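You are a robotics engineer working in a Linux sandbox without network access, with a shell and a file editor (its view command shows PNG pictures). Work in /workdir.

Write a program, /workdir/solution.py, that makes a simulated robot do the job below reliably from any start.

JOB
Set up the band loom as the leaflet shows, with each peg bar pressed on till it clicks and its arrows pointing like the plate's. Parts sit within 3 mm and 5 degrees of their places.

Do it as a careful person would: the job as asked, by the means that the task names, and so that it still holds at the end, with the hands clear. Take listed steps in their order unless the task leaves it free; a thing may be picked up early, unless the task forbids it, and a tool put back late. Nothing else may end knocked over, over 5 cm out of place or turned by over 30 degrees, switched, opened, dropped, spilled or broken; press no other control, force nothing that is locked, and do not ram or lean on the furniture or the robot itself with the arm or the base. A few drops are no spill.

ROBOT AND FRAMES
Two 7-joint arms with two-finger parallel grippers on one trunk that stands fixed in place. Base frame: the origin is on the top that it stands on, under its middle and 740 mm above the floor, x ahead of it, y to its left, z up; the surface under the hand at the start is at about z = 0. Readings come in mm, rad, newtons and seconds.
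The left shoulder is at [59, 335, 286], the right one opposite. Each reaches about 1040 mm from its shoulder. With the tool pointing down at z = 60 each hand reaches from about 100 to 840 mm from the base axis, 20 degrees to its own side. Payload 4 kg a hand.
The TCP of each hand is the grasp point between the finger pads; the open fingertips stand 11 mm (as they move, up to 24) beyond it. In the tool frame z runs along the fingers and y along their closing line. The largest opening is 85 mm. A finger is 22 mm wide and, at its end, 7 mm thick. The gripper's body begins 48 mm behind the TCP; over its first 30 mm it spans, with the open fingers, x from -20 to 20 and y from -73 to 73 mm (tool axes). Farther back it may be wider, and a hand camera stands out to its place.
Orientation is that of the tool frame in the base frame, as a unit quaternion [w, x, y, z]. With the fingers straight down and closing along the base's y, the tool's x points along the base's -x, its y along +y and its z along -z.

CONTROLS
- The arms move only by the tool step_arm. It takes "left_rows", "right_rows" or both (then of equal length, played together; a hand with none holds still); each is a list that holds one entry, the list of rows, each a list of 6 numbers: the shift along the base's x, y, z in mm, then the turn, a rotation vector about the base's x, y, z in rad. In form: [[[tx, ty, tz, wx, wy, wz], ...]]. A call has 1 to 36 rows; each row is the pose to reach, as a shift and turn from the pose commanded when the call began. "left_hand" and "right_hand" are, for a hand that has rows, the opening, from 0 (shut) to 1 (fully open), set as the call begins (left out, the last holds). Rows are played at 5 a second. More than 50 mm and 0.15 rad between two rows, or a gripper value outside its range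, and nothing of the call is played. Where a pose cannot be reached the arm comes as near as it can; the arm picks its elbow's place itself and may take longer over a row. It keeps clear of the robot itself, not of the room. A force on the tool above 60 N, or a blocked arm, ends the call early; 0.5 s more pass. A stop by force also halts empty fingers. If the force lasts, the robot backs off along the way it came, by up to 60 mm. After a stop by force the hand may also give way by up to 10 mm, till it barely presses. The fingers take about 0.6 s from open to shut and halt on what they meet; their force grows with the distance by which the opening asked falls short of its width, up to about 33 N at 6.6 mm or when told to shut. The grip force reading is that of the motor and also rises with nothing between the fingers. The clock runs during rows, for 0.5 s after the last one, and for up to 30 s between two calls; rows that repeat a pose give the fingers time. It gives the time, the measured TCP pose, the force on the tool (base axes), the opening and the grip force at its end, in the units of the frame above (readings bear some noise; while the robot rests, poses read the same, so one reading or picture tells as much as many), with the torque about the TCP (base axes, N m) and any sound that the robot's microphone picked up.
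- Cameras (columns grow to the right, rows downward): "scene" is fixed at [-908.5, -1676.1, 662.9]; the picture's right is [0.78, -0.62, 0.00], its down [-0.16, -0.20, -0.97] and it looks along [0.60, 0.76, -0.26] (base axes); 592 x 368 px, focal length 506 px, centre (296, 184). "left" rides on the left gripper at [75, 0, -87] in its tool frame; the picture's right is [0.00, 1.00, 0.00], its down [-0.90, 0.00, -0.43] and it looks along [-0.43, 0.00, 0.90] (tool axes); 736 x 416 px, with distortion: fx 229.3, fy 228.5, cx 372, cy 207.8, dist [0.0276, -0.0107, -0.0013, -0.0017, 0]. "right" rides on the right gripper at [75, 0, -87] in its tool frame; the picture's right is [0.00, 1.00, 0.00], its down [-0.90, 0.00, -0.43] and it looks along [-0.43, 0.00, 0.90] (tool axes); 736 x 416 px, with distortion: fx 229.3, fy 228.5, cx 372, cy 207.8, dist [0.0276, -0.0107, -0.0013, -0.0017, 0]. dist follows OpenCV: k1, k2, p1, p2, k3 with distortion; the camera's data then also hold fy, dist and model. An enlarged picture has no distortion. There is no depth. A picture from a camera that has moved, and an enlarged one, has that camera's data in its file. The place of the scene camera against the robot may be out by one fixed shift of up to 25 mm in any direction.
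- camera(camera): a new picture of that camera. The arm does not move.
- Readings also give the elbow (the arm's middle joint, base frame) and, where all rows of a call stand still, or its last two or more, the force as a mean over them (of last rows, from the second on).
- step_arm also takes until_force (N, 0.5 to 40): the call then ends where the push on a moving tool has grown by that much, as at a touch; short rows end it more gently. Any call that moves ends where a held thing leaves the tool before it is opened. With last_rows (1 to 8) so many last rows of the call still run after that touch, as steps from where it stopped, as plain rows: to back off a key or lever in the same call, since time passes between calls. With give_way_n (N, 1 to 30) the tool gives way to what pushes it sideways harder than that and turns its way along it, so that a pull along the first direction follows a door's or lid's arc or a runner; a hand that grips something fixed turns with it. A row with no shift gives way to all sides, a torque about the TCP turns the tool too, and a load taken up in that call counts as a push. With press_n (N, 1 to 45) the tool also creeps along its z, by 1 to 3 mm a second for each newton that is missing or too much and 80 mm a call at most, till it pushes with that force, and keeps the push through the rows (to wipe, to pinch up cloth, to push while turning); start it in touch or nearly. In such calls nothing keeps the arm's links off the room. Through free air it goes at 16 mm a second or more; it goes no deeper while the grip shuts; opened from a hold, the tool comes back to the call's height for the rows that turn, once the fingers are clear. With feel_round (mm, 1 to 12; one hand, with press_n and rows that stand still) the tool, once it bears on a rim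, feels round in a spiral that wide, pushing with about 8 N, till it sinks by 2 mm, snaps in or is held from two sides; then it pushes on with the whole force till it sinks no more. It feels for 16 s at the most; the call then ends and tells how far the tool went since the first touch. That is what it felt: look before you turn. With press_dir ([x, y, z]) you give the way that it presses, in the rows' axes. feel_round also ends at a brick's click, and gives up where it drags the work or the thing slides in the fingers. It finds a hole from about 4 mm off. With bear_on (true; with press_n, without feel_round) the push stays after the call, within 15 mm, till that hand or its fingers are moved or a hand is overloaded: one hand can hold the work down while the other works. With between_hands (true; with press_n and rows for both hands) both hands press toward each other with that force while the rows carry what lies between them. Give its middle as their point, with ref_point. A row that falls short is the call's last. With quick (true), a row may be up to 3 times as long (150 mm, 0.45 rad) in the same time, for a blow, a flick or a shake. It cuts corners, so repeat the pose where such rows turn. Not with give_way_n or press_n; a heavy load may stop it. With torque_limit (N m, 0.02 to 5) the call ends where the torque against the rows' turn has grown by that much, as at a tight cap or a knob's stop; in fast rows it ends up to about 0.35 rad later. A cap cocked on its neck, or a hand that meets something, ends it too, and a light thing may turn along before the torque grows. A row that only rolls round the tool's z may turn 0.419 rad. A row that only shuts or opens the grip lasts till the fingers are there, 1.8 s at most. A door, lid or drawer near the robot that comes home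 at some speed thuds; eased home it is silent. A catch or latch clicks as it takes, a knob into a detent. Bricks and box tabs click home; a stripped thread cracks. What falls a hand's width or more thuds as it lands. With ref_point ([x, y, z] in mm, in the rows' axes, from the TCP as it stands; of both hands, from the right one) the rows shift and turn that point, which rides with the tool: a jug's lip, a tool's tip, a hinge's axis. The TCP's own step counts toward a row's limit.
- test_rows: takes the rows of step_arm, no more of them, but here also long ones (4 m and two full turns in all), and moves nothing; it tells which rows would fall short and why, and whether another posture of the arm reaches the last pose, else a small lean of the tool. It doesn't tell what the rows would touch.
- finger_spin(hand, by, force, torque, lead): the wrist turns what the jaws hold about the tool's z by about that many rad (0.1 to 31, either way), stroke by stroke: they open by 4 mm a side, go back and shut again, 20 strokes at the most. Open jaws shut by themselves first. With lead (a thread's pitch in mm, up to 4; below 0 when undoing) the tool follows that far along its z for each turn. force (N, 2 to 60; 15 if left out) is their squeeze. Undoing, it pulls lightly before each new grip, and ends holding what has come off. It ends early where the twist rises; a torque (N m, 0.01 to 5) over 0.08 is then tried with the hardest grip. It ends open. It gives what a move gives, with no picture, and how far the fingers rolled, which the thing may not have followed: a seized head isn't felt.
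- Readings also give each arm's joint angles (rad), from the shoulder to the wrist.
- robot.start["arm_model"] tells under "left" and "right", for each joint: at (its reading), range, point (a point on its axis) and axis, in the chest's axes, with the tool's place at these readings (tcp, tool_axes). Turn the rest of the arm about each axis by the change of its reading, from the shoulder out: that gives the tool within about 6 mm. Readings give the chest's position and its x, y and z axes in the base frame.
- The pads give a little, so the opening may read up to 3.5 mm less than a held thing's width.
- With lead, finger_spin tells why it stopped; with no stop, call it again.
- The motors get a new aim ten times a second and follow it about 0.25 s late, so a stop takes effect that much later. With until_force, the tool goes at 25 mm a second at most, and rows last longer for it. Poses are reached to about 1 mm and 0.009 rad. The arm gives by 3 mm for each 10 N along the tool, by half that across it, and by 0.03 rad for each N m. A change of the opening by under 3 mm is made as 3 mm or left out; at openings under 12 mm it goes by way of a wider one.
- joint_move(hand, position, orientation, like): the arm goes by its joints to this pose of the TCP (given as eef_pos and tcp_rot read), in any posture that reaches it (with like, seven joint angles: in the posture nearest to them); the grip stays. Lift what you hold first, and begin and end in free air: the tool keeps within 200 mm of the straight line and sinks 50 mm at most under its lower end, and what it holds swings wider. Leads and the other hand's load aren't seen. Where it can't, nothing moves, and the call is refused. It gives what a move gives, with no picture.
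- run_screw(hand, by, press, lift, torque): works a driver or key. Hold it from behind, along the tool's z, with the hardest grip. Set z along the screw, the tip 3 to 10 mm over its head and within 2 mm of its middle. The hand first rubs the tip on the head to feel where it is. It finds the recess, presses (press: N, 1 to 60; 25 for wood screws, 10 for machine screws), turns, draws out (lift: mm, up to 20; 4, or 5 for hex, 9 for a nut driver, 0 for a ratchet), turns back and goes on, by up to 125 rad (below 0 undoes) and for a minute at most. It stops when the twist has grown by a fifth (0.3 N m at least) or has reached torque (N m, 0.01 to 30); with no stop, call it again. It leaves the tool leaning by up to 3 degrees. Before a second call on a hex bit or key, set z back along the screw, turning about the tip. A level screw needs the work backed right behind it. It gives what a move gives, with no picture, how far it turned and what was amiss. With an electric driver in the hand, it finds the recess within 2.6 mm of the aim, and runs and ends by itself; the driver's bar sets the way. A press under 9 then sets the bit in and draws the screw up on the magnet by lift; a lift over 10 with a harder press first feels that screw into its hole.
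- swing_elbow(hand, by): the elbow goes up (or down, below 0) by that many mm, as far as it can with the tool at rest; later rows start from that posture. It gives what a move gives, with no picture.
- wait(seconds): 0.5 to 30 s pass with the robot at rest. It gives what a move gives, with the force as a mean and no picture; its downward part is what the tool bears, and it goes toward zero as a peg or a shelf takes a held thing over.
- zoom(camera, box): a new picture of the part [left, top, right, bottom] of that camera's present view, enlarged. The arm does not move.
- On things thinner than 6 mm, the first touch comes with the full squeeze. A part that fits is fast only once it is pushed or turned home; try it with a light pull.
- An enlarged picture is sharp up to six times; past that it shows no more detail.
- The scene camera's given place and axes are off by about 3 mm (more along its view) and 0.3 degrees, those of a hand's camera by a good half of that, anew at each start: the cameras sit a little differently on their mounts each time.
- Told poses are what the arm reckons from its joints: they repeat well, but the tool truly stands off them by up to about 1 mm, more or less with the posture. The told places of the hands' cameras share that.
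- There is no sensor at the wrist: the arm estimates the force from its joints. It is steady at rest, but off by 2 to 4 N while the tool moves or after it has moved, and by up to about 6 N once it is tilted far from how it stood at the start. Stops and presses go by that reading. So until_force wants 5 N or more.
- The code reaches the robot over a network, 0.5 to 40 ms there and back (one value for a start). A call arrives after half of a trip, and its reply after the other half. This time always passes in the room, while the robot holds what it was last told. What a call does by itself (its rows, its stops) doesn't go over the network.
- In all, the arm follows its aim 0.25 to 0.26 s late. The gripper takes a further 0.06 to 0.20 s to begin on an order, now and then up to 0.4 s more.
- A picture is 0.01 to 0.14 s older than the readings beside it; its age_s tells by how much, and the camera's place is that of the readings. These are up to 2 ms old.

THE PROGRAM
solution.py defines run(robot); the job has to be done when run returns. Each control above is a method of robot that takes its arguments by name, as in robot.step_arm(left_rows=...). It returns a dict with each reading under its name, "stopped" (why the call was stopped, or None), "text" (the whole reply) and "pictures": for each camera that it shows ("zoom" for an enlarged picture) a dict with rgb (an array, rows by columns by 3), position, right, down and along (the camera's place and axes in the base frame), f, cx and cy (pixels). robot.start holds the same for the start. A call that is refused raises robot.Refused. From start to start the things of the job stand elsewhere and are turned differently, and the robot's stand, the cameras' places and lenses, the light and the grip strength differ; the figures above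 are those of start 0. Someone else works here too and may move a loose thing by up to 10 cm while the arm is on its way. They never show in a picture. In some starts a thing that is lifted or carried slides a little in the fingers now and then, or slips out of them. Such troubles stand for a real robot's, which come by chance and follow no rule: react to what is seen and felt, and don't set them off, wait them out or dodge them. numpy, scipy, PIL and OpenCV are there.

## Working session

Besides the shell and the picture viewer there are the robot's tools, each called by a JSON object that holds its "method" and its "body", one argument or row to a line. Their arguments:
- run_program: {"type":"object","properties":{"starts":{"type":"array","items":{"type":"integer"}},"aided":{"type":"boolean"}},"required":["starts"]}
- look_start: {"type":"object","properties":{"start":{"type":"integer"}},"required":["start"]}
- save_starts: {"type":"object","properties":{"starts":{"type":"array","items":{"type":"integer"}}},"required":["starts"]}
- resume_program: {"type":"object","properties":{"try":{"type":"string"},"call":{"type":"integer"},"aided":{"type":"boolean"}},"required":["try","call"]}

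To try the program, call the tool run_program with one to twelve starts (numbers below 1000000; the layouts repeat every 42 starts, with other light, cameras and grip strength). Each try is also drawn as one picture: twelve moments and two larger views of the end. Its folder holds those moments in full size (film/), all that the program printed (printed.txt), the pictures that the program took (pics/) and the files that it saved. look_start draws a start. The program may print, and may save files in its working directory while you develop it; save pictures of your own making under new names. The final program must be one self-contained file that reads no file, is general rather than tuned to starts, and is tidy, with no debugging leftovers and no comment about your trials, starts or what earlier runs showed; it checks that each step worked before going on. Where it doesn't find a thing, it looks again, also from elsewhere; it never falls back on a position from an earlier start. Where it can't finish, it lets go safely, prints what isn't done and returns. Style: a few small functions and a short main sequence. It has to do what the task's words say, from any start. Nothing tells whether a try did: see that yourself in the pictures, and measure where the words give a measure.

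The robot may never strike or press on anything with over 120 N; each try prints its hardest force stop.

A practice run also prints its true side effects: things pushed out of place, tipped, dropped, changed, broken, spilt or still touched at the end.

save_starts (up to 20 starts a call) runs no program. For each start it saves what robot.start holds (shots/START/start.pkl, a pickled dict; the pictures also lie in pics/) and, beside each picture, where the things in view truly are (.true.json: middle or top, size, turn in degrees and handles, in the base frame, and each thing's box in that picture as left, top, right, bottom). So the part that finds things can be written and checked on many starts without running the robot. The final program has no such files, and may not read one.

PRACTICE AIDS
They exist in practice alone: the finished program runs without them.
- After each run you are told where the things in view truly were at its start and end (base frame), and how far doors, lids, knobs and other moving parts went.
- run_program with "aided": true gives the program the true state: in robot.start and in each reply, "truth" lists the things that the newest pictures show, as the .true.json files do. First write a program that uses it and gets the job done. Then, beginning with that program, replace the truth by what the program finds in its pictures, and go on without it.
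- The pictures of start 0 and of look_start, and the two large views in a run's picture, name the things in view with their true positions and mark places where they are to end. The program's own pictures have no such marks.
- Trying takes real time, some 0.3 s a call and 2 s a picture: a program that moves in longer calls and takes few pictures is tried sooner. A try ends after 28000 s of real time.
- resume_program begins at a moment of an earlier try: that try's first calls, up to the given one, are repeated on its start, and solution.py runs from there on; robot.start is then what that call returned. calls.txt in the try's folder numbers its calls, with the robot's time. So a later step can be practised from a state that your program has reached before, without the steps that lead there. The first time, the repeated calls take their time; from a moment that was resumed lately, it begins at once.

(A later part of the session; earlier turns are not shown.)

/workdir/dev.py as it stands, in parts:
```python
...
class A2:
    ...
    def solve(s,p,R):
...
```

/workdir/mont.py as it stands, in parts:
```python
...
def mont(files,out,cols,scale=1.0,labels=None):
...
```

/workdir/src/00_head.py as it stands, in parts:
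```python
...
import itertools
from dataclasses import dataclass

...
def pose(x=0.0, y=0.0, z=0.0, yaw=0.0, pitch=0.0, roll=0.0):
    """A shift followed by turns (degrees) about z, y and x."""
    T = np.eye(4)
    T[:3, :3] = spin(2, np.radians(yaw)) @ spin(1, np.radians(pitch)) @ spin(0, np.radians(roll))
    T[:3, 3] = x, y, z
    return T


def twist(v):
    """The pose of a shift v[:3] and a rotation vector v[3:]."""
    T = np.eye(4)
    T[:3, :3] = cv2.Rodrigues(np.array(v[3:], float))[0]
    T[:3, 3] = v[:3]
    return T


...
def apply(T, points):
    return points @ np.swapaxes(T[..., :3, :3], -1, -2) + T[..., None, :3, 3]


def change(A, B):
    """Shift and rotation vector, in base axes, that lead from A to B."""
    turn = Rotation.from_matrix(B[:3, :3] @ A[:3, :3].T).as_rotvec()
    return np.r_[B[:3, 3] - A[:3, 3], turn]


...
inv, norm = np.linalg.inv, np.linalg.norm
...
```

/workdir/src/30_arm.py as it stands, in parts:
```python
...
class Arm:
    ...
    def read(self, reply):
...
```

```bash
cd /workdir && cat mont.py ortho.py truth.py; ls start0/pics shots/5 shots/5/pics runs; python3 -c "
import json
d=json.load(open('shots/5/pics/000_left.true.json'));print(json.dumps(d)[:1800])"
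```

```text
import sys,cv2,numpy as np
def mont(files,out,cols,scale=1.0,labels=None):
    ims=[cv2.imread(f) if isinstance(f,str) else f for f in files]
    ims=[cv2.resize(i,None,fx=scale,fy=scale,interpolation=cv2.INTER_CUBIC if scale>1 else cv2.INTER_AREA) for i in ims]
    h=max(i.shape[0] for i in ims); w=max(i.shape[1] for i in ims)
    rows=(len(ims)+cols-1)//cols
    M=np.zeros((rows*h,cols*w,3),np.uint8)
    for k,i in enumerate(ims):
        if labels: cv2.putText(i,str(labels[k]),(4,16),cv2.FONT_HERSHEY_SIMPLEX,0.55,(0,255,255),2)
        M[k//cols*h:k//cols*h+i.shape[0],k%cols*w:k%cols*w+i.shape[1]]=i
    cv2.imwrite(out,M)
import numpy as np,cv2,pickle
def project(pic,P):
    d=np.asarray(P,float)-pic['position']
    x=d@pic['right'];y=d@pic['down'];z=d@pic['along']
    z=np.where(z>1,z,np.nan)
    x=x/z;y=y/z
    if 'dist' in pic:
        k1,k2,p1,p2,k3=pic['dist'];r=x*x+y*y
        r=np.where(r<4.5,r,np.nan)
        f=1+k1*r+k2*r*r
        x,y=x*f+2*p1*x*y+p2*(r+2*x*x),y*f+p1*(r+2*y*y)+2*p2*x*y
    return np.stack([pic['f']*x+pic['cx'],pic.get('fy',pic['f'])*y+pic['cy']],-1)
def warp(pic,P):
    uv=np.nan_to_num(project(pic,P),nan=-99).astype(np.float32)
    return cv2.remap(pic['rgb'][...,::-1],uv[...,0],uv[...,1],cv2.INTER_CUBIC)
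def gridview(pic,O,A,B,ar,br,res,tick=10):
    """image with a to the right, b up"""
    a,b=np.meshgrid(np.arange(ar[0],ar[1],res),np.arange(br[1],br[0],-res))
    im=warp(pic,np.array(O)+a[...,None]*np.array(A)+b[...,None]*np.array(B)).copy()
    ov=im.copy()
    for v in np.arange(np.ceil(ar[0]/tick)*tick,ar[1],tick):
        u=int(round((v-ar[0])/res));cv2.line(ov,(u,0),(u,9999),(0,255,0) if v else (0,0,255))
    for v in np.arange(np.ceil(br[0]/tick)*tick,br[1],tick):
        u=int(round((br[1]-v)/res));cv2.line(ov,(0,u),(9999,u),(0,255,0) if v else (0,0,255))
    im=cv2.addWeighted(im,.75,ov,.25,0)
    k=tick if tick/res>35 else tick*2
    for v in np.arange(np.ceil(ar[0]/k)*k,ar[1],k):cv2.putText(im,'%g'%v,(int((v-ar[0])/res)-8,12),0,.38,(255,255,0))
    for v in np.arange(np.ceil(br[0]/k)*k,br[1],k):cv2.putText(im,'%g'%v,(0,int((br[1]-v)/res)+4),0,.38,(255,255,0))
    return im
import json
def loadpic(f):
    d={k:(np.array(v) if isinstance(v,list) else v) for k,v in json.load(open(f+'.json')).items()}
    d['rgb']=cv2.imread(f+'.png')[...,::-1].copy();return d
import json,pickle,glob
def things(s):
    T={}
    for c in ('scene','left','right'):
        for t in json.load(open(f'shots/{s}/pics/000_{c}.true.json'))['things']:
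            T[(t['name'],tuple(t['centre']))]=t
    return list(T.values())
runs:
002_start1
005_start5
006_start5
007_start5
008_start5
009_start15
009_start8
009_start9
010_start12
010_start17
010_start20
010_start21
010_start5
010_start8

shots/5:
pics
start.pkl

shots/5/pics:
000_left.json
000_left.png
000_left.true.json
000_right.json
000_right.png
000_right.true.json
000_scene.json
000_scene.png
000_scene.true.json

start0/pics:
000_left.json
000_left.png
000_right.json
000_right.png
000_scene.json
000_scene.png
{"time_s": 0.0, "things": [{"name": "loom plate", "centre": [375.0, 0.0, 11.0], "size": [248.0, 190.0, 22.0], "yaw": -90.0, "tilt": 0, "foot_top_z": [0.0, 22.0], "box": [13, -24, 269, 154]}, {"name": "band cup", "centre": [558.0, 356.0, 13.0], "size": [54.0, 54.0, 26.0], "yaw": 94.0, "tilt": 0, "foot_top_z": [0.0, 26.0], "box": [404, 191, 442, 229]}, {"name": "band cup", "centre": [331.0, -264.0, 13.0], "size": [54.0, 54.0, 26.0], "yaw": -165.0, "tilt": 0, "foot_top_z": [0.0, 26.0]}, {"name": "band hook", "centre": [211.0, -194.0, 7.0], "size": [144.0, 14.0, 13.0], "yaw": 94.0, "tilt": 0, "foot_top_z": [0.0, 13.0]}, {"name": "short peg bar", "centre": [216.0, -42.0, 8.0], "size": [39.0, 16.0, 26.0], "yaw": -59.0, "tilt": 90, "foot_top_z": [0.0, 16.0]}, {"name": "long peg bar", "centre": [498.0, -284.0, 8.0], "size": [79.0, 16.0, 26.0], "yaw": 49.0, "tilt": 90, "foot_top_z": [0.0, 16.0], "box": [-28, 146, 37, 191]}, {"name": "short peg bar", "centre": [327.0, -350.0, 8.0], "size": [39.0, 16.0, 26.0], "yaw": 177.0, "tilt": 90, "foot_top_z": [0.0, 16.0]}, {"name": "medium peg bar", "centre": [402.0, -197.0, 8.0], "size": [59.0, 16.0, 26.0], "yaw": 172.0, "tilt": 90, "foot_top_z": [0.0, 16.0], "box": [-8, 75, 39, 126]}, {"name": "medium peg bar", "centre": [176.0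, -390.0, 8.0], "size": [59.0, 16.0, 26.0], "yaw": 172.0, "tilt": 90, "foot_top_z": [0.0, 16.0]}, {"name": "medium peg bar", "centre": [585.0, 273.0, 8.0], "size": [59.0, 16.0, 26.0], "yaw": 111.0, "tilt": 90, "foot_top_z": [0.0, 16.0], "box": [352, 210, 387, 234]}, {"name": "long peg bar", "centre": [446.0, -398.0, 8.0], "size": [79.0, 16.0, 26.0], "yaw": -6.0, "tilt": 90, "foot_top_z": [0.0, 16.0]}, {"name": "short peg bar", "centre": [259.0, -346.0, 8.0], "size": [39.0, 16.0, 26.0], "yaw": 138.0, "tilt": 90, "foo
```

View /workdir/start0/pics/000_left.png

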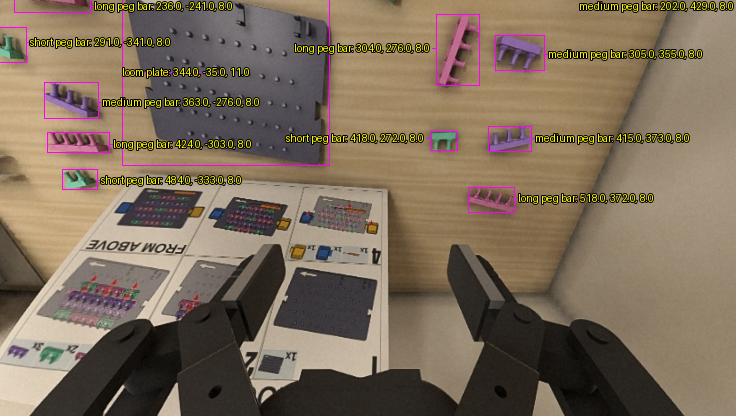

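```bash
cd /workdir && cat > t.py <<'E'
import pickle,cv2,numpy as np
from mont import mont
S=pickle.load(open('runs/010_start5/shots.pkl','rb'))
print([(s['name'],s['side'],s['tool'][:3,3].round()) for s in S])
mont([s['rgb'][...,::-1].copy() for s in S],'v/a.png',2,1.0)
import glob
for f in sorted(glob.glob('runs/008_start5/*.pkl')):
    d=pickle.load(open(f,'rb'));print(f,type(d),list(d.keys()) if isinstance(d,dict) else len(d), d['rgb'].shape, d['f'], np.round(d['position']))
E
python3 t.py
```

```text
[('s', 'left', array([370., 330., 330.])), ('s', 'right', array([ 369., -330.,  330.])), ('s', 'left', array([370.,  50., 330.])), ('c', 'left', array([355.,   0., 170.])), ('c', 'left', array([355.,  -0., 170.])), ('c', 'left', array([355.,  -0., 170.])), ('s', 'right', array([370., -50., 330.])), ('c', 'right', array([355.,  -0., 170.])), ('c', 'right', array([355.,   0., 171.])), ('c', 'right', array([355.,  -0., 170.]))]
runs/008_start5/bar0.pkl <class 'dict'> ['position', 'right', 'down', 'along', 'f', 'cx', 'cy', 'age_s', 'rgb', 'tcp', 'R', 'real'] (416, 736, 3) 972.1 [ 377. -198.  177.]
runs/008_start5/bar1.pkl <class 'dict'> ['position', 'right', 'down', 'along', 'f', 'cx', 'cy', 'age_s', 'rgb', 'tcp', 'R', 'real'] (416, 736, 3) 1421.3 [417. -88. 124.]
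runs/008_start5/cr0.pkl <class 'dict'> ['position', 'right', 'down', 'along', 'f', 'cx', 'cy', 'age_s', 'rgb', 'tcp', 'R', 'real'] (416, 736, 3) 973.0 [274.  70. 176.]
runs/008_start5/cr1.pkl <class 'dict'> ['position', 'right', 'down', 'along', 'f', 'cx', 'cy', 'age_s', 'rgb', 'tcp', 'R', 'real'] (416, 736, 3) 971.2 [183.  69. 131.]
runs/008_start5/cr2.pkl <class 'dict'> ['position', 'right', 'down', 'along', 'f', 'cx', 'cy', 'age_s', 'rgb', 'tcp', 'R', 'real'] (416, 736, 3) 971.2 [264. -30. 140.]
runs/008_start5/g_front21.pkl <class 'dict'> ['position', 'right', 'down', 'along', 'f', 'cx', 'cy', 'age_s', 'rgb', 'tcp', 'R', 'real'] (416, 736, 3) 930.5 [331. 304. 408.]
runs/008_start5/g_front85.pkl <class 'dict'> ['position', 'right', 'down', 'along', 'f', 'cx', 'cy', 'age_s', 'rgb', 'tcp', 'R', 'real'] (416, 736, 3) 515.8 [331. 304. 408.]
runs/008_start5/g_side.pkl <class 'dict'> ['position', 'right', 'down', 'along', 'f', 'cx', 'cy', 'age_s', 'rgb', 'tcp', 'R', 'real'] (416, 736, 3) 515.8 [331. 304. 408.]
runs/008_start5/hook0.pkl <class 'dict'> ['position', 'right', 'down', 'along', 'f', 'cx', 'cy', 'age_s', 'rgb', 'tcp', 'R', 'real'] (416, 736, 3) 844.6 [ 252. -194.  204.]
runs/008_start5/hook1.pkl <class 'dict'> ['position', 'right', 'down', 'along', 'f', 'cx', 'cy', 'age_s', 'rgb', 'tcp', 'R', 'real'] (416, 736, 3) 535.5 [ 211. -224.  206.]
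runs/008_start5/notch0.pkl <class 'dict'> ['position', 'right', 'down', 'along', 'f', 'cx', 'cy', 'age_s', 'rgb', 'tcp', 'R', 'real'] (416, 736, 3) 1497.5 [ 353. -115.  155.]
runs/008_start5/notch1.pkl <class 'dict'> ['position', 'right', 'down', 'along', 'f', 'cx', 'cy', 'age_s', 'rgb', 'tcp', 'R', 'real'] (416, 736, 3) 1495.4 [ 356. -227.  105.]
runs/008_start5/plate0.pkl <class 'dict'> ['position', 'right', 'down', 'along', 'f', 'cx', 'cy', 'age_s', 'rgb', 'tcp', 'R', 'real'] (416, 736, 3) 521.4 [337.  -0. 264.]
```

View /workdir/v/a.png

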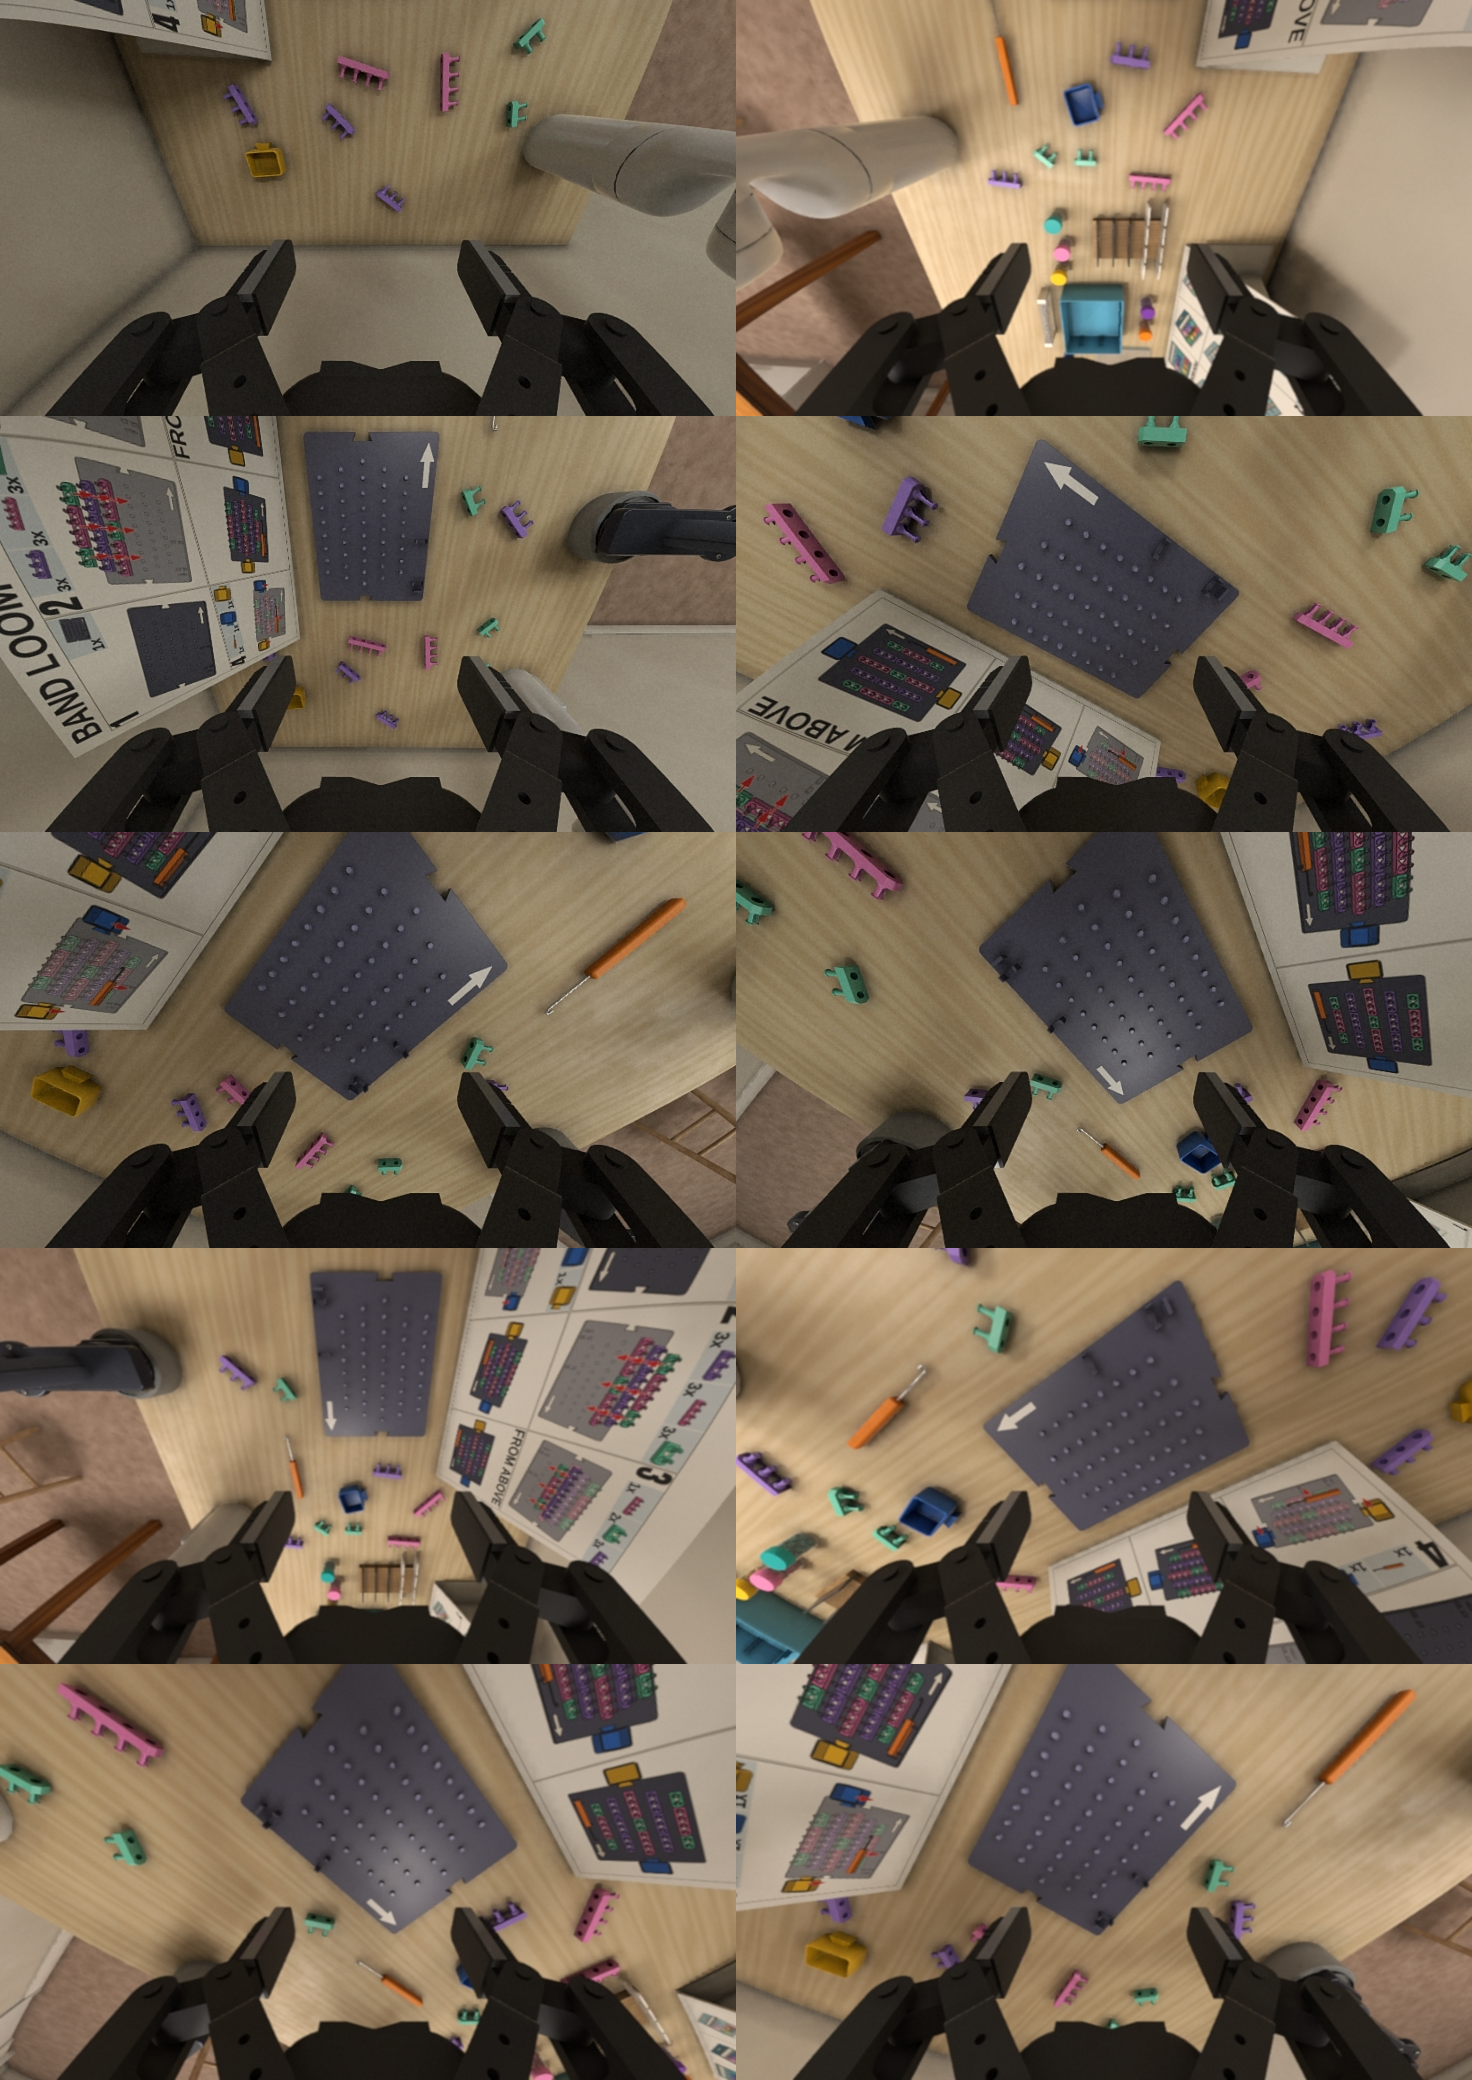

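```bash
cd /workdir && cat > t.py <<'E'
import pickle,cv2,numpy as np
from mont import mont
n='bar0 bar1 hook0 hook1 notch0 notch1 cr0 cr1'.split()
mont([pickle.load(open(f'runs/008_start5/{k}.pkl','rb'))['rgb'][...,::-1].copy() for k in n]+['runs/006_start5/pics/005_zoom.png','runs/006_start5/pics/010_zoom.png'],'v/a.png',2,1.0,n+['c5','c10'])
E
python3 t.py
```

```text
(no output)
```

View /workdir/v/a.png

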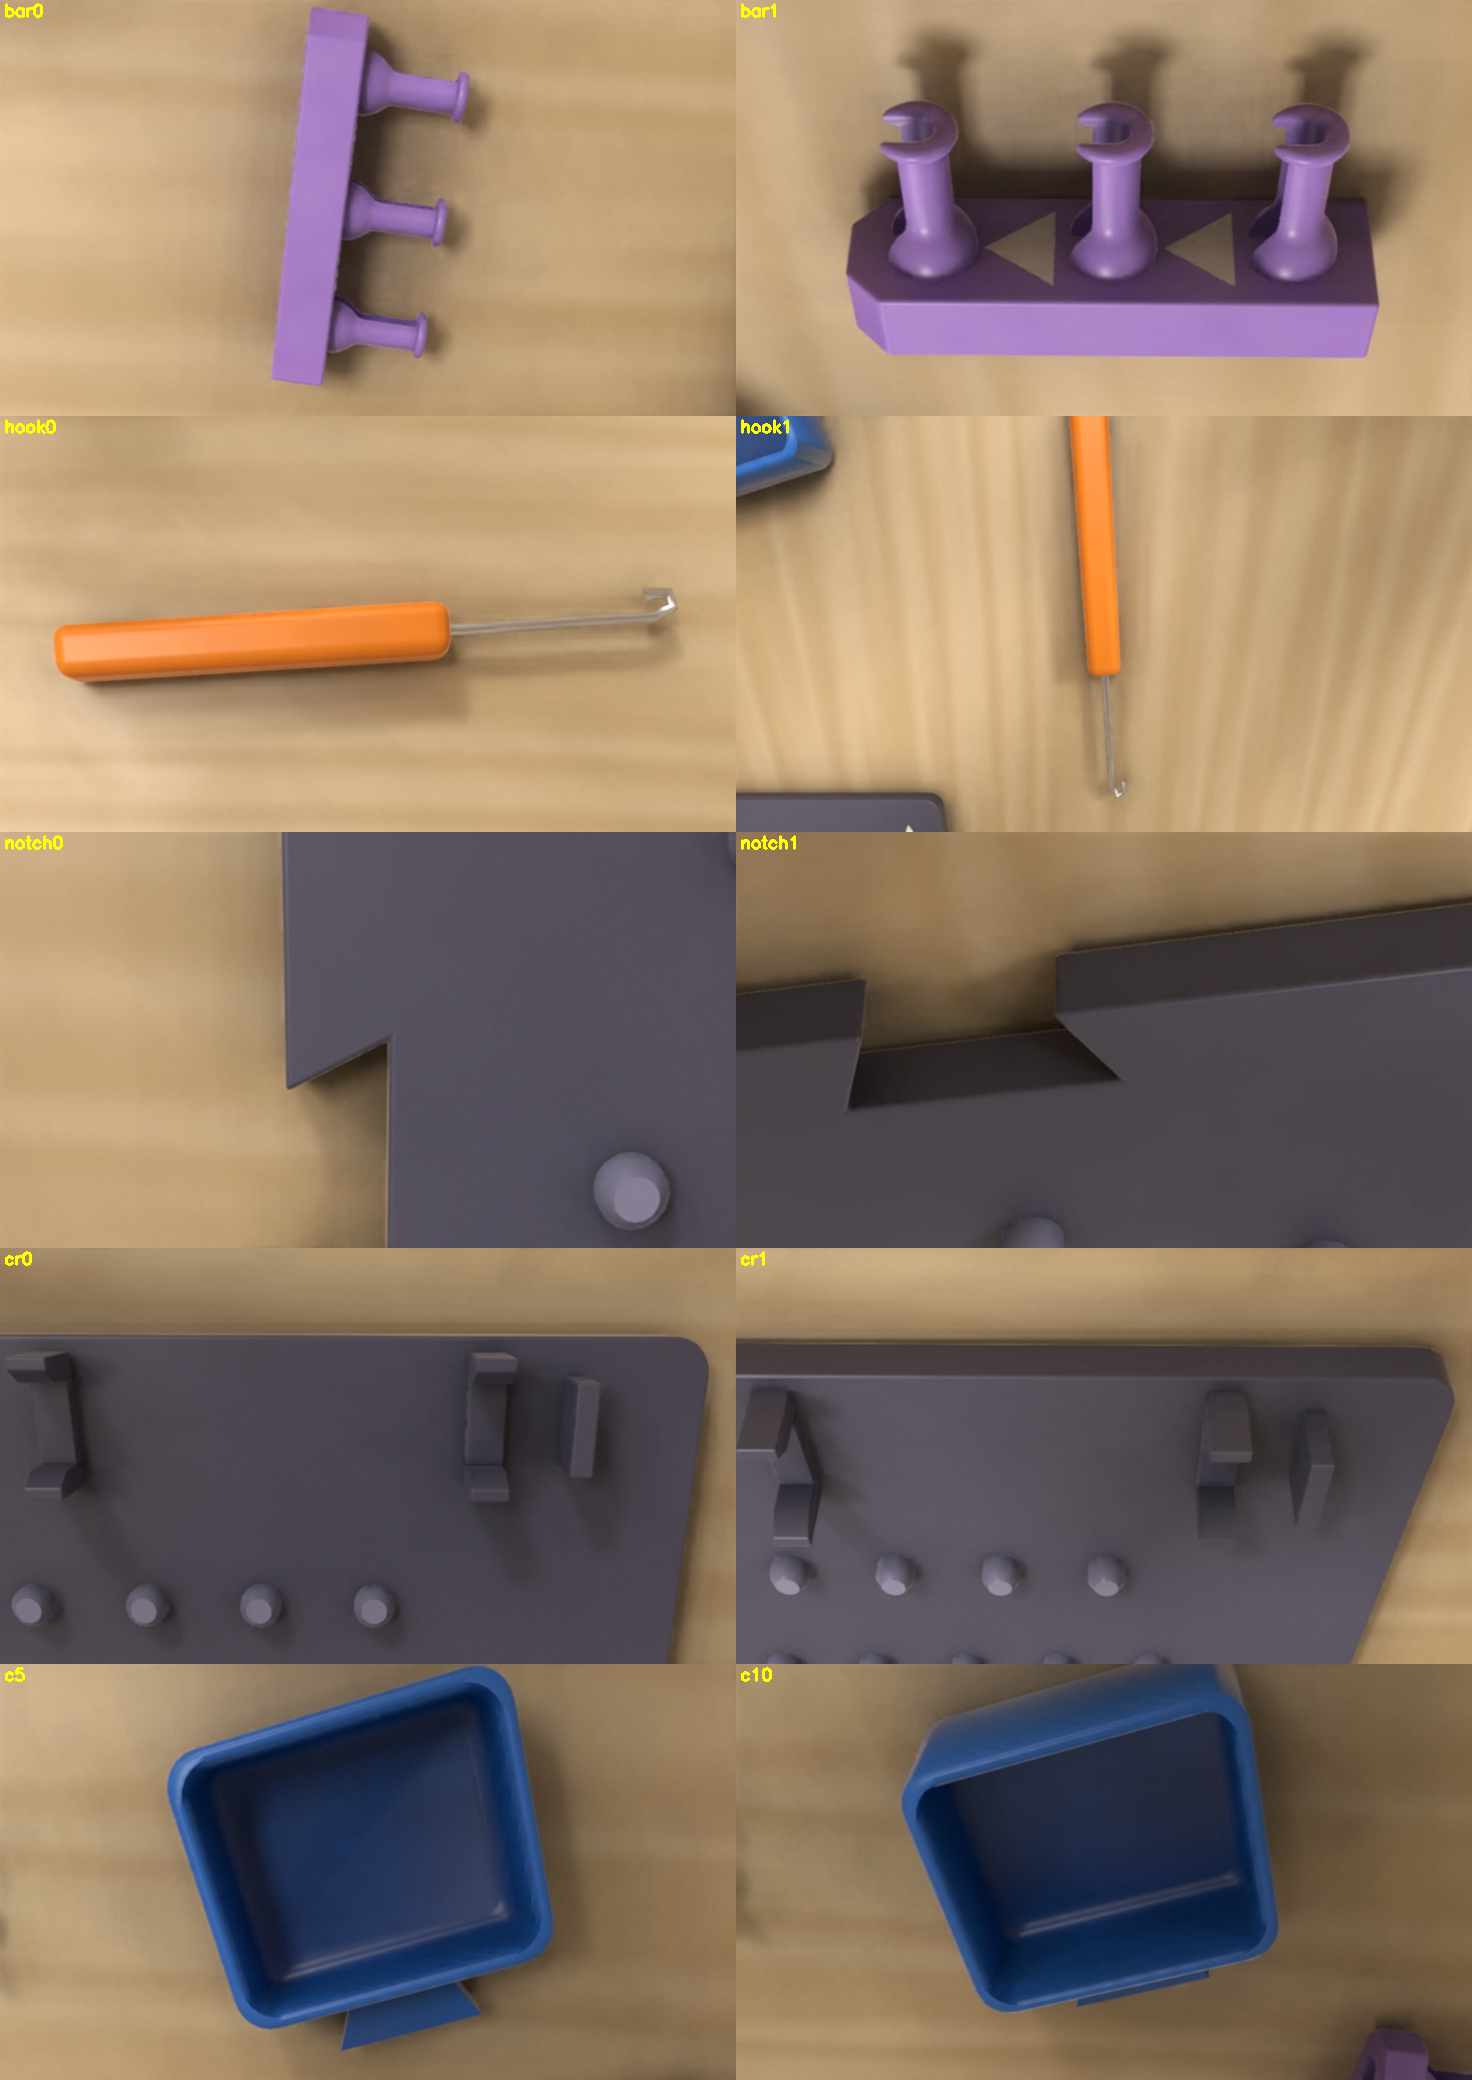

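```bash
cd /workdir && cat > src/10_kit.py <<'E'

# ---------------------------------------------------------------- the kit
# Shapes are lists of convex solids. Each thing's z points up from its underside; its x points
# along the arrows (plate, bars), toward the shaft (hook) or toward the dovetail (cups).

def prism(outline, *levels):
    return np.array([(x, y, z) for x, y in outline for z in levels], float)


def mirrored(outline):
    return list(outline) + [(x, -y) for x, y in outline]


def arc(x, y, radius, start=0, end=330):
    angles = np.radians(np.arange(start, end + 1, 30))
    return list(zip(x + radius * np.cos(angles), y + radius * np.sin(angles)))


def cuboid(x, y, z):
    return np.array(list(itertools.product(x, y, z)), float)


def bar_shape(pegs):
    end = 10 * pegs - 0.5
    solids = [prism(mirrored([(-end, 8), (end - 4, 8), (end, 4)]), 0, 9)]
    for x in 20 * np.arange(pegs) - 10 * (pegs - 1):
        for rings in (((9, 5), (11.3, 4.2), (14, 2.9)), ((14, 2.9), (24.3, 2.9)), ((24.5, 4.2), (25.7, 4.1))):
            solids.append(np.vstack([prism(arc(x, 0, r, 30), z) for z, r in rings]))
    return solids


def cup_shape():
    return [prism(mirrored(arc(16, 21, 6, 0, 90) + arc(-16, 21, 6, 90, 180)), 0, 26),
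            prism(mirrored([(22, 8.3), (32, 13)]), 0, 8)]


def handle_shape():
    return [np.vstack([prism(mirrored([(-43, 6), (43, 6)]), 2, 11), prism(mirrored([(-43, 4), (43, 4)]), 0, 13),
                       prism(mirrored([(-45, 4), (45, 4)]), 2, 11)])]


def plate_shape():
    far = arc(118, 89, 6, 0, 90) + [(0, 95), (0, NOTCH_Y + 13.7), (114, NOTCH_Y + 13.7), (124, NOTCH_Y + 9)]
    near = arc(118, -89, 6, 270, 360) + [(0, -95), (0, NOTCH_Y - 13.7), (114, NOTCH_Y - 13.7), (124, NOTCH_Y - 9)]
    corners = [prism(outline, 0, PLATE_TOP) * (sign, 1, 1) for outline in (far, near) for sign in (1, -1)]
    return corners + [cuboid((-114, 114), (-94, 94), (0, PLATE_TOP))]


PLATE_TOP, NOTCH_Y, HOOK_Y = 8.0, 13.0, -81.0
ARROW = [prism(mirrored(outline), PLATE_TOP) + (0, HOOK_Y, 0) for outline in ([(58, 4), (91, 4)], [(90, 10), (112, 0)])]
PEGS = {"green": 2, "purple": 3, "pink": 4}
SHAPES = {colour: bar_shape(pegs) for colour, pegs in PEGS.items()}
SHAPES.update(blue=cup_shape(), yellow=cup_shape(), orange=handle_shape(), plate=plate_shape())
E
cat > src/15_vision.py <<'E'

# ---------------------------------------------------------------- pictures

# Tints are (log red/green, log blue/green), counted from the tint of the table's wood.
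TINTS = {"wood": (0, 0), "paper": (-0.07, 0.17), "plate": (-0.11, 0.41), "green": (-0.6, 0.07),
         "purple": (0.11, 0.7), "pink": (0.42, 0.55), "blue": (-0.6, 0.78), "yellow": (0.15, -0.95),
         "orange": (0.42, -0.6), "teal": (-0.95, 0.33)}
NAMES, TINT_TABLE = list(TINTS), np.array(list(TINTS.values()), np.float32)
ON_TABLE = (30, 30, 0.01, 1e-4, 1e-4, 0.5)      # how far a fit may shift (mm) and turn (rad) a thing
FREE = (5, 5, 5, 0.1, 0.1, 0.1)


def sample(image, uv):
    uv = uv.astype(np.float32)
    return cv2.remap(image, uv[..., 0], uv[..., 1], cv2.INTER_LINEAR)


def raw_tint(rgb):
    logs = np.log(rgb + 4.0, dtype=np.float32)
    return logs[..., ::2] - logs[..., 1:2]


def wood_tint(rgb):
    """The tint of the table in this camera."""
    small = cv2.resize(rgb, None, fx=0.25, fy=0.25, interpolation=cv2.INTER_AREA).reshape(-1, 3)
    tints, wood = raw_tint(small[(small[:, 1] > 50) & (small[:, 0] < 245)]), np.array([0.155, -0.29])
    for radius in (0.12, 0.08, 0.06, 0.06):
        near = norm(tints - wood, axis=1) < radius
        wood = np.median(tints[near], 0) if near.any() else wood
    return wood.astype(np.float32)


class Shot:
    """A picture without distortion, and the camera that took it."""

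    def __init__(self, picture, wood, mount):
        told = pose(*picture["position"])
        told[:3, :3] = Rotation.from_matrix(np.c_[picture["right"], picture["down"], picture["along"]]).as_matrix()
        self.camera, self.wood = told @ mount, wood
        self.f, self.centre = picture["f"], np.array([picture["cx"], picture["cy"]]) - PIXEL_CENTRE
        rgb = np.ascontiguousarray(picture["rgb"])
        if "dist" in picture:
            K = np.array([[self.f, 0, self.centre[0]], [0, picture["fy"], self.centre[1]], [0, 0, 1]])
            square = np.array([[self.f, 0, self.centre[0]], [0, self.f, self.centre[1]], [0, 0, 1]])
            rgb = cv2.undistort(rgb, K, np.array(picture["dist"], float), None, square)
        self.rgb = cv2.GaussianBlur(rgb.astype(np.float32), (0, 0), 0.7)
        self.hidden = np.zeros(rgb.shape[:2], np.uint8)     # where the hand is in the way

    def project(self, points):
        local = (points - self.camera[:3, 3]) @ self.camera[:3, :3]
        return local[..., :2] / np.maximum(local[..., 2:], 10) * self.f + self.centre

    def locate(self, uv, z):
        """The points at height z that these pixels show."""
        rays = np.concatenate([(uv - self.centre) / self.f, np.ones_like(uv[..., :1])], -1) @ self.camera[:3, :3].T
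        return self.camera[:3, 3] + rays * (z - self.camera[2, 3]) / np.minimum(rays[..., 2:], -0.05)

    def draw(self, shape, T, mask=None):
        mask = np.zeros_like(self.hidden) if mask is None else mask
        for solid in shape:
            corners = np.round(16 * self.project(apply(T, solid))).astype(np.int32)
            cv2.fillConvexPoly(mask, cv2.convexHull(corners), 1, shift=4)
        return mask

    def distances(self, rgb):
        tint = raw_tint(rgb) - self.wood
        return np.stack([np.hypot(tint[..., 0] - a, tint[..., 1] - b) for a, b in TINT_TABLE])

    @cached_property
    def labels(self):
        return self.distances(self.rgb).argmin(0)

    def likeness(self, rgb, colour):
        """How far these pixels have a colour, from 0 to 1."""
        d = self.distances(rgb)
        own, other = d[NAMES.index(colour)], np.delete(d, NAMES.index(colour), 0).min(0)
        return np.clip(0.5 + 4 * (other - own), 0, 1)

    def outline(self, shape, T, spacing):
        """Points along the visible outline of a shape, with their outward normals in the picture."""
        points, normals = [], []
        for solid in shape:
            corners = apply(T, solid)
            uv = self.project(corners)
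            a = cv2.convexHull(uv.astype(np.float32), returnPoints=False)[:, 0]
            b = np.roll(a, -1)
            edges = uv[b] - uv[a]
            lengths = norm(edges, axis=1) + 1e-6
            ends = lengths.cumsum()
            along = np.arange(spacing / 2, ends[-1], max(spacing, ends[-1] / 300))
            k = np.searchsorted(ends, along)
            points.append(corners[b[k]] + ((ends[k] - along) / lengths[k])[:, None] * (corners[a[k]] - corners[b[k]]))
            normals.append(edges[k, ::-1] * (1, -1) / lengths[k, None])
        points, normals = np.vstack(points), np.vstack(normals)
        open_view = 1 - self.draw(shape, T, self.hidden.copy())
        outside = self.project(points) + 2.5 * normals
        seen = sample(open_view, outside[None])[0] > 0
        return points[seen], normals[seen]

    def edges(self, uv, normals, colour, reach):
        """How far along each normal the colour really ends, and how clear that edge is."""
        t = np.arange(-reach - 4, reach + 5)
        rgb = sample(self.rgb, uv[:, None] + t[:, None] * normals[:, None])
        like = self.likeness(rgb, colour)
        drop = (like[:, 1:-7] + like[:, 2:-6] - like[:, 6:-2] - like[:, 7:-1]) / 2
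        sharp = (like[:, 3:-5] - like[:, 5:-3]) / 2
        best = (drop + sharp - 0.3 * np.abs(t[4:-4]) / reach).argmax(1)
        rows = np.arange(len(uv))
        window = rgb[rows[:, None], best[:, None] + np.arange(9)]
        inner, outer = window[:, :2].mean(1), window[:, 7:].mean(1)
        inner /= norm(inner, axis=1, keepdims=True) + 1e-6
        foreign = outer - inner * (outer * inner).sum(1, keepdims=True)
        contrast = norm(foreign, axis=1) + 1e-6
        share = 1 - np.einsum("nkc,nc->nk", window[:, 2:7], foreign) / contrast[:, None] ** 2
        offset = t[4:-4][best] - 2.5 + np.clip(share, -0.1, 1.1).sum(1)
        return offset, (drop[rows, best] > 0.45) * np.minimum(contrast / 20, 1)

    def fit(self, shape, colour, T, freedom=ON_TABLE, reaches=(8, 5, 3, 3), axes=np.eye(3)):
        """Moves a shape till its outline lies on the edges of a colour; also tells the share that does."""
        start, spread, agreed = T, np.r_[freedom, 0.5], 0.0
        middle = shape[0].mean(0)
        for reach in reaches:
            points, normals = self.outline(shape, T, 3.0)
            if len(points) < 12:
                return T, 0.0
            uv, pivot = self.project(points), apply(T, middle[None])[0]
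            offset, weight = self.edges(uv, normals, colour, reach)
            depth = (points - self.camera[:3, 3]) @ self.camera[:3, 2]
            slope = np.c_[normals * self.f, -((uv - self.centre) * normals).sum(1)] / depth[:, None]
            slope = slope @ self.camera[:3, :3].T
            J = np.c_[slope @ axes, np.cross(points - pivot, slope) @ axes, np.ones(len(uv))] * spread
            gone = change(start @ pose(*middle), T @ pose(*middle)).reshape(2, 3) @ axes
            prior, step = np.r_[gone.ravel(), 0] / spread, np.zeros(7)
            for scale in (reach, reach / 2, reach / 5):
                w = weight / (1 + ((offset - J @ step) / scale) ** 2) ** 2
                step = np.linalg.solve(J.T @ (w[:, None] * J) + np.eye(7), J.T @ (w * offset) - prior)
            agreed = np.mean((weight > 0) & (np.abs(offset - J @ step) < 1))
            shift, turn = (step * spread)[:6].reshape(2, 3) @ axes.T
            T = pose(*pivot + shift) @ twist(np.r_[0, 0, 0, turn]) @ pose(*-pivot) @ T
            self.debug = uv, normals, offset, weight, offset - J @ step, step[6] * 0.5
        return T, agreed


PIXEL_CENTRE = 0.5
E
sed -i 's/^from dataclasses import dataclass/from dataclasses import dataclass\nfrom functools import cached_property/' src/00_head.py
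cat > lib.py <<'E'
import glob,pickle,time
for f in sorted(glob.glob('/workdir/src/*.py')): exec(compile(open(f).read(),f,'exec'))
from mont import mont
np.set_printoptions(precision=2,suppress=True,linewidth=160)
def load(s): return pickle.load(open(f'/workdir/runs/010_start{s}/shots.pkl','rb'))
def overlay(shot,items=(),k=1,dbg=False,crop=None):
    im=cv2.resize(np.clip(shot.rgb,0,255).astype(np.uint8)[...,::-1],None,fx=k,fy=k,interpolation=cv2.INTER_CUBIC).copy()
    for shape,T in items:
        p,n=shot.outline(shape,T,3.0/k)
        for u in (shot.project(p)+.5)*k-.5: cv2.circle(im,tuple(np.round(u*16).astype(int).tolist()),8,(0,255,0),-1,cv2.LINE_AA,4)
    if dbg:
        uv,n,o,w,r,d=shot.debug
        for u,ww in zip((uv+n*o[:,None]+.5)*k-.5,w):
            if ww>0: cv2.circle(im,tuple(np.round(u*16).astype(int).tolist()),8,(0,0,255),-1,cv2.LINE_AA,4)
    if crop is not None:
        c=((shot.project(crop[0][None])[0]+.5)*k).astype(int);h=crop[1]
        im=cv2.getRectSubPix(im,(2*h,2*h),(float(c[0]),float(c[1])))
    return im
def six(T): 
    return np.r_[T[:3,3],Rotation.from_matrix(T[:3,:3]).as_euler('ZYX',degrees=True)]
E
cat > t.py <<'E'
from lib import *
ims=[]
for s in (5,8,12,17,20,21):
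    S=load(s);W={}
    for p in S:
        if p['side'] not in W: W[p['side']]=wood_tint(p['rgb'])
        if p['name']!='c':continue
        t=[t for t in p['truth'] if t['name']=='loom plate'][0]
        sh=Shot(p,W[p['side']],np.eye(4));T0=pose(*t['centre'][:2],yaw=t['yaw'])
        t0=time.time()
        T,q=sh.fit(SHAPES['plate'],'plate',T0,FREE,(8,5,3,3,3))
        uv,n,o,w,r,d=sh.debug
        print(s,p['side'],six(inv(T0)@T),'q %.2f n %d rms %.2f dil %.2f t %.3f'%(q,len(r),np.median(np.abs(r[w>0]))*1.48,d,time.time()-t0))
        if s==5 and len(ims)<4: ims.append(overlay(sh,[(SHAPES['plate'],T)],2,True,(T[:3,3],380)))
mont(ims,'v/a.png',2)
E
python3 t.py
```

```text
5 left [-1.46 -3.37  1.95 -0.09  0.12 -0.03] q 0.96 n 400 rms 0.53 dil 0.28 t 0.014
5 left [ 3.52  0.36  0.85 -0.05 -0.56 -0.09] q 0.90 n 398 rms 0.59 dil 0.46 t 0.012
5 left [ 0.35  4.95  1.73 -0.08  0.17  0.11] q 0.93 n 398 rms 0.61 dil 0.34 t 0.012
5 right [ 0.9   2.47 -2.27 -0.32  0.09  0.33] q 0.95 n 389 rms 0.46 dil 0.22 t 0.011
5 right [ 1.92  0.13 -1.85 -0.15  0.16 -0.14] q 0.92 n 397 rms 0.48 dil 0.28 t 0.012
5 right [-0.57 -1.93 -2.5  -0.13 -0.41 -0.16] q 0.92 n 399 rms 0.48 dil 0.27 t 0.012
8 left [-0.33  0.43 -0.76  0.03 -0.19  0.42] q 0.96 n 394 rms 0.45 dil 0.28 t 0.012
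8 left [ 0.37 -0.14 -0.86 -0.02 -0.25 -0.09] q 0.93 n 400 rms 0.43 dil 0.28 t 0.012
8 left [ 1.48  0.26 -0.63 -0.04  0.24 -0.33] q 0.92 n 398 rms 0.50 dil 0.23 t 0.012
8 right [ 0.13  1.43 -0.76  0.04 -0.26  0.48] q 0.96 n 390 rms 0.40 dil 0.23 t 0.011
8 right [ 1.54  0.92 -0.72  0.14  0.24 -0.13] q 0.92 n 400 rms 0.45 dil 0.27 t 0.011
8 right [-0.12 -0.18 -1.02  0.11 -0.16  0.01] q 0.92 n 396 rms 0.47 dil 0.36 t 0.011
12 left [-0.38 -0.11 -0.07  0.65 -0.37  0.33] q 0.96 n 407 rms 0.44 dil 0.34 t 0.012
12 left [ 0.85 -0.26 -0.07  0.63 -0.05 -0.24] q 0.93 n 431 rms 0.50 dil 0.37 t 0.012
12 left [ 1.38  0.52 -0.18  0.52  0.18 -0.21] q 0.94 n 414 rms 0.54 dil 0.39 t 0.012
17 left [-3.1  -0.27  1.46 -0.07 -0.2  -0.32] q 0.92 n 405 rms 0.47 dil 0.16 t 0.012
17 left [-0.41 -2.29  0.93 -0.05  0.24 -0.09] q 0.91 n 413 rms 0.47 dil 0.40 t 0.012
17 left [ 0.67  0.53  0.97 -0.15 -0.32  0.2 ] q 0.96 n 414 rms 0.45 dil 0.30 t 0.012
20 left [-2.31  0.99 -2.34 -0.16 -1.43  0.47] q 0.22 n 392 rms 0.73 dil 0.05 t 0.011
20 left [ 0.14 -1.3  -0.29  0.06 -0.53 -0.12] q 0.16 n 398 rms 0.63 dil 0.02 t 0.012
20 left [ 0.78 -1.02 -1.49  0.12 -1.41 -0.46] q 0.08 n 401 rms 0.43 dil 0.04 t 0.012
20 right [ 1.67 -0.38 -1.76 -0.27  0.07  0.22] q 0.93 n 392 rms 0.39 dil 0.23 t 0.012
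20 right [-0.91 -2.13 -1.65 -0.09  0.04 -0.3 ] q 0.91 n 397 rms 0.49 dil 0.23 t 0.011
20 right [-2.94  0.38 -1.77 -0.56 -0.26 -0.14] q 0.92 n 399 rms 0.49 dil 0.23 t 0.012
21 left [-0.49 -1.01  0.19 -0.47 -3.38 -4.03] q 0.12 n 393 rms 0.76 dil 0.03 t 0.012
21 left [-0.19 -0.68  1.03 -0.12  0.82 -0.51] q 0.12 n 399 rms 0.65 dil -0.02 t 0.014
21 left [-1.1  -1.59  3.75 -0.92  0.85 -1.86] q 0.03 n 397 rms 0.75 dil 0.01 t 0.013
21 right [-1.14 -0.63 -1.46 -0.13 -0.62  0.19] q 0.89 n 393 rms 0.32 dil 0.19 t 0.012
21 right [-0.05  0.34 -1.58 -0.12 -0.5  -0.12] q 0.93 n 400 rms 0.39 dil 0.15 t 0.012
21 right [ 0.69 -0.61 -1.56 -0.07  0.52 -0.26] q 0.91 n 397 rms 0.55 dil 0.34 t 0.012
```

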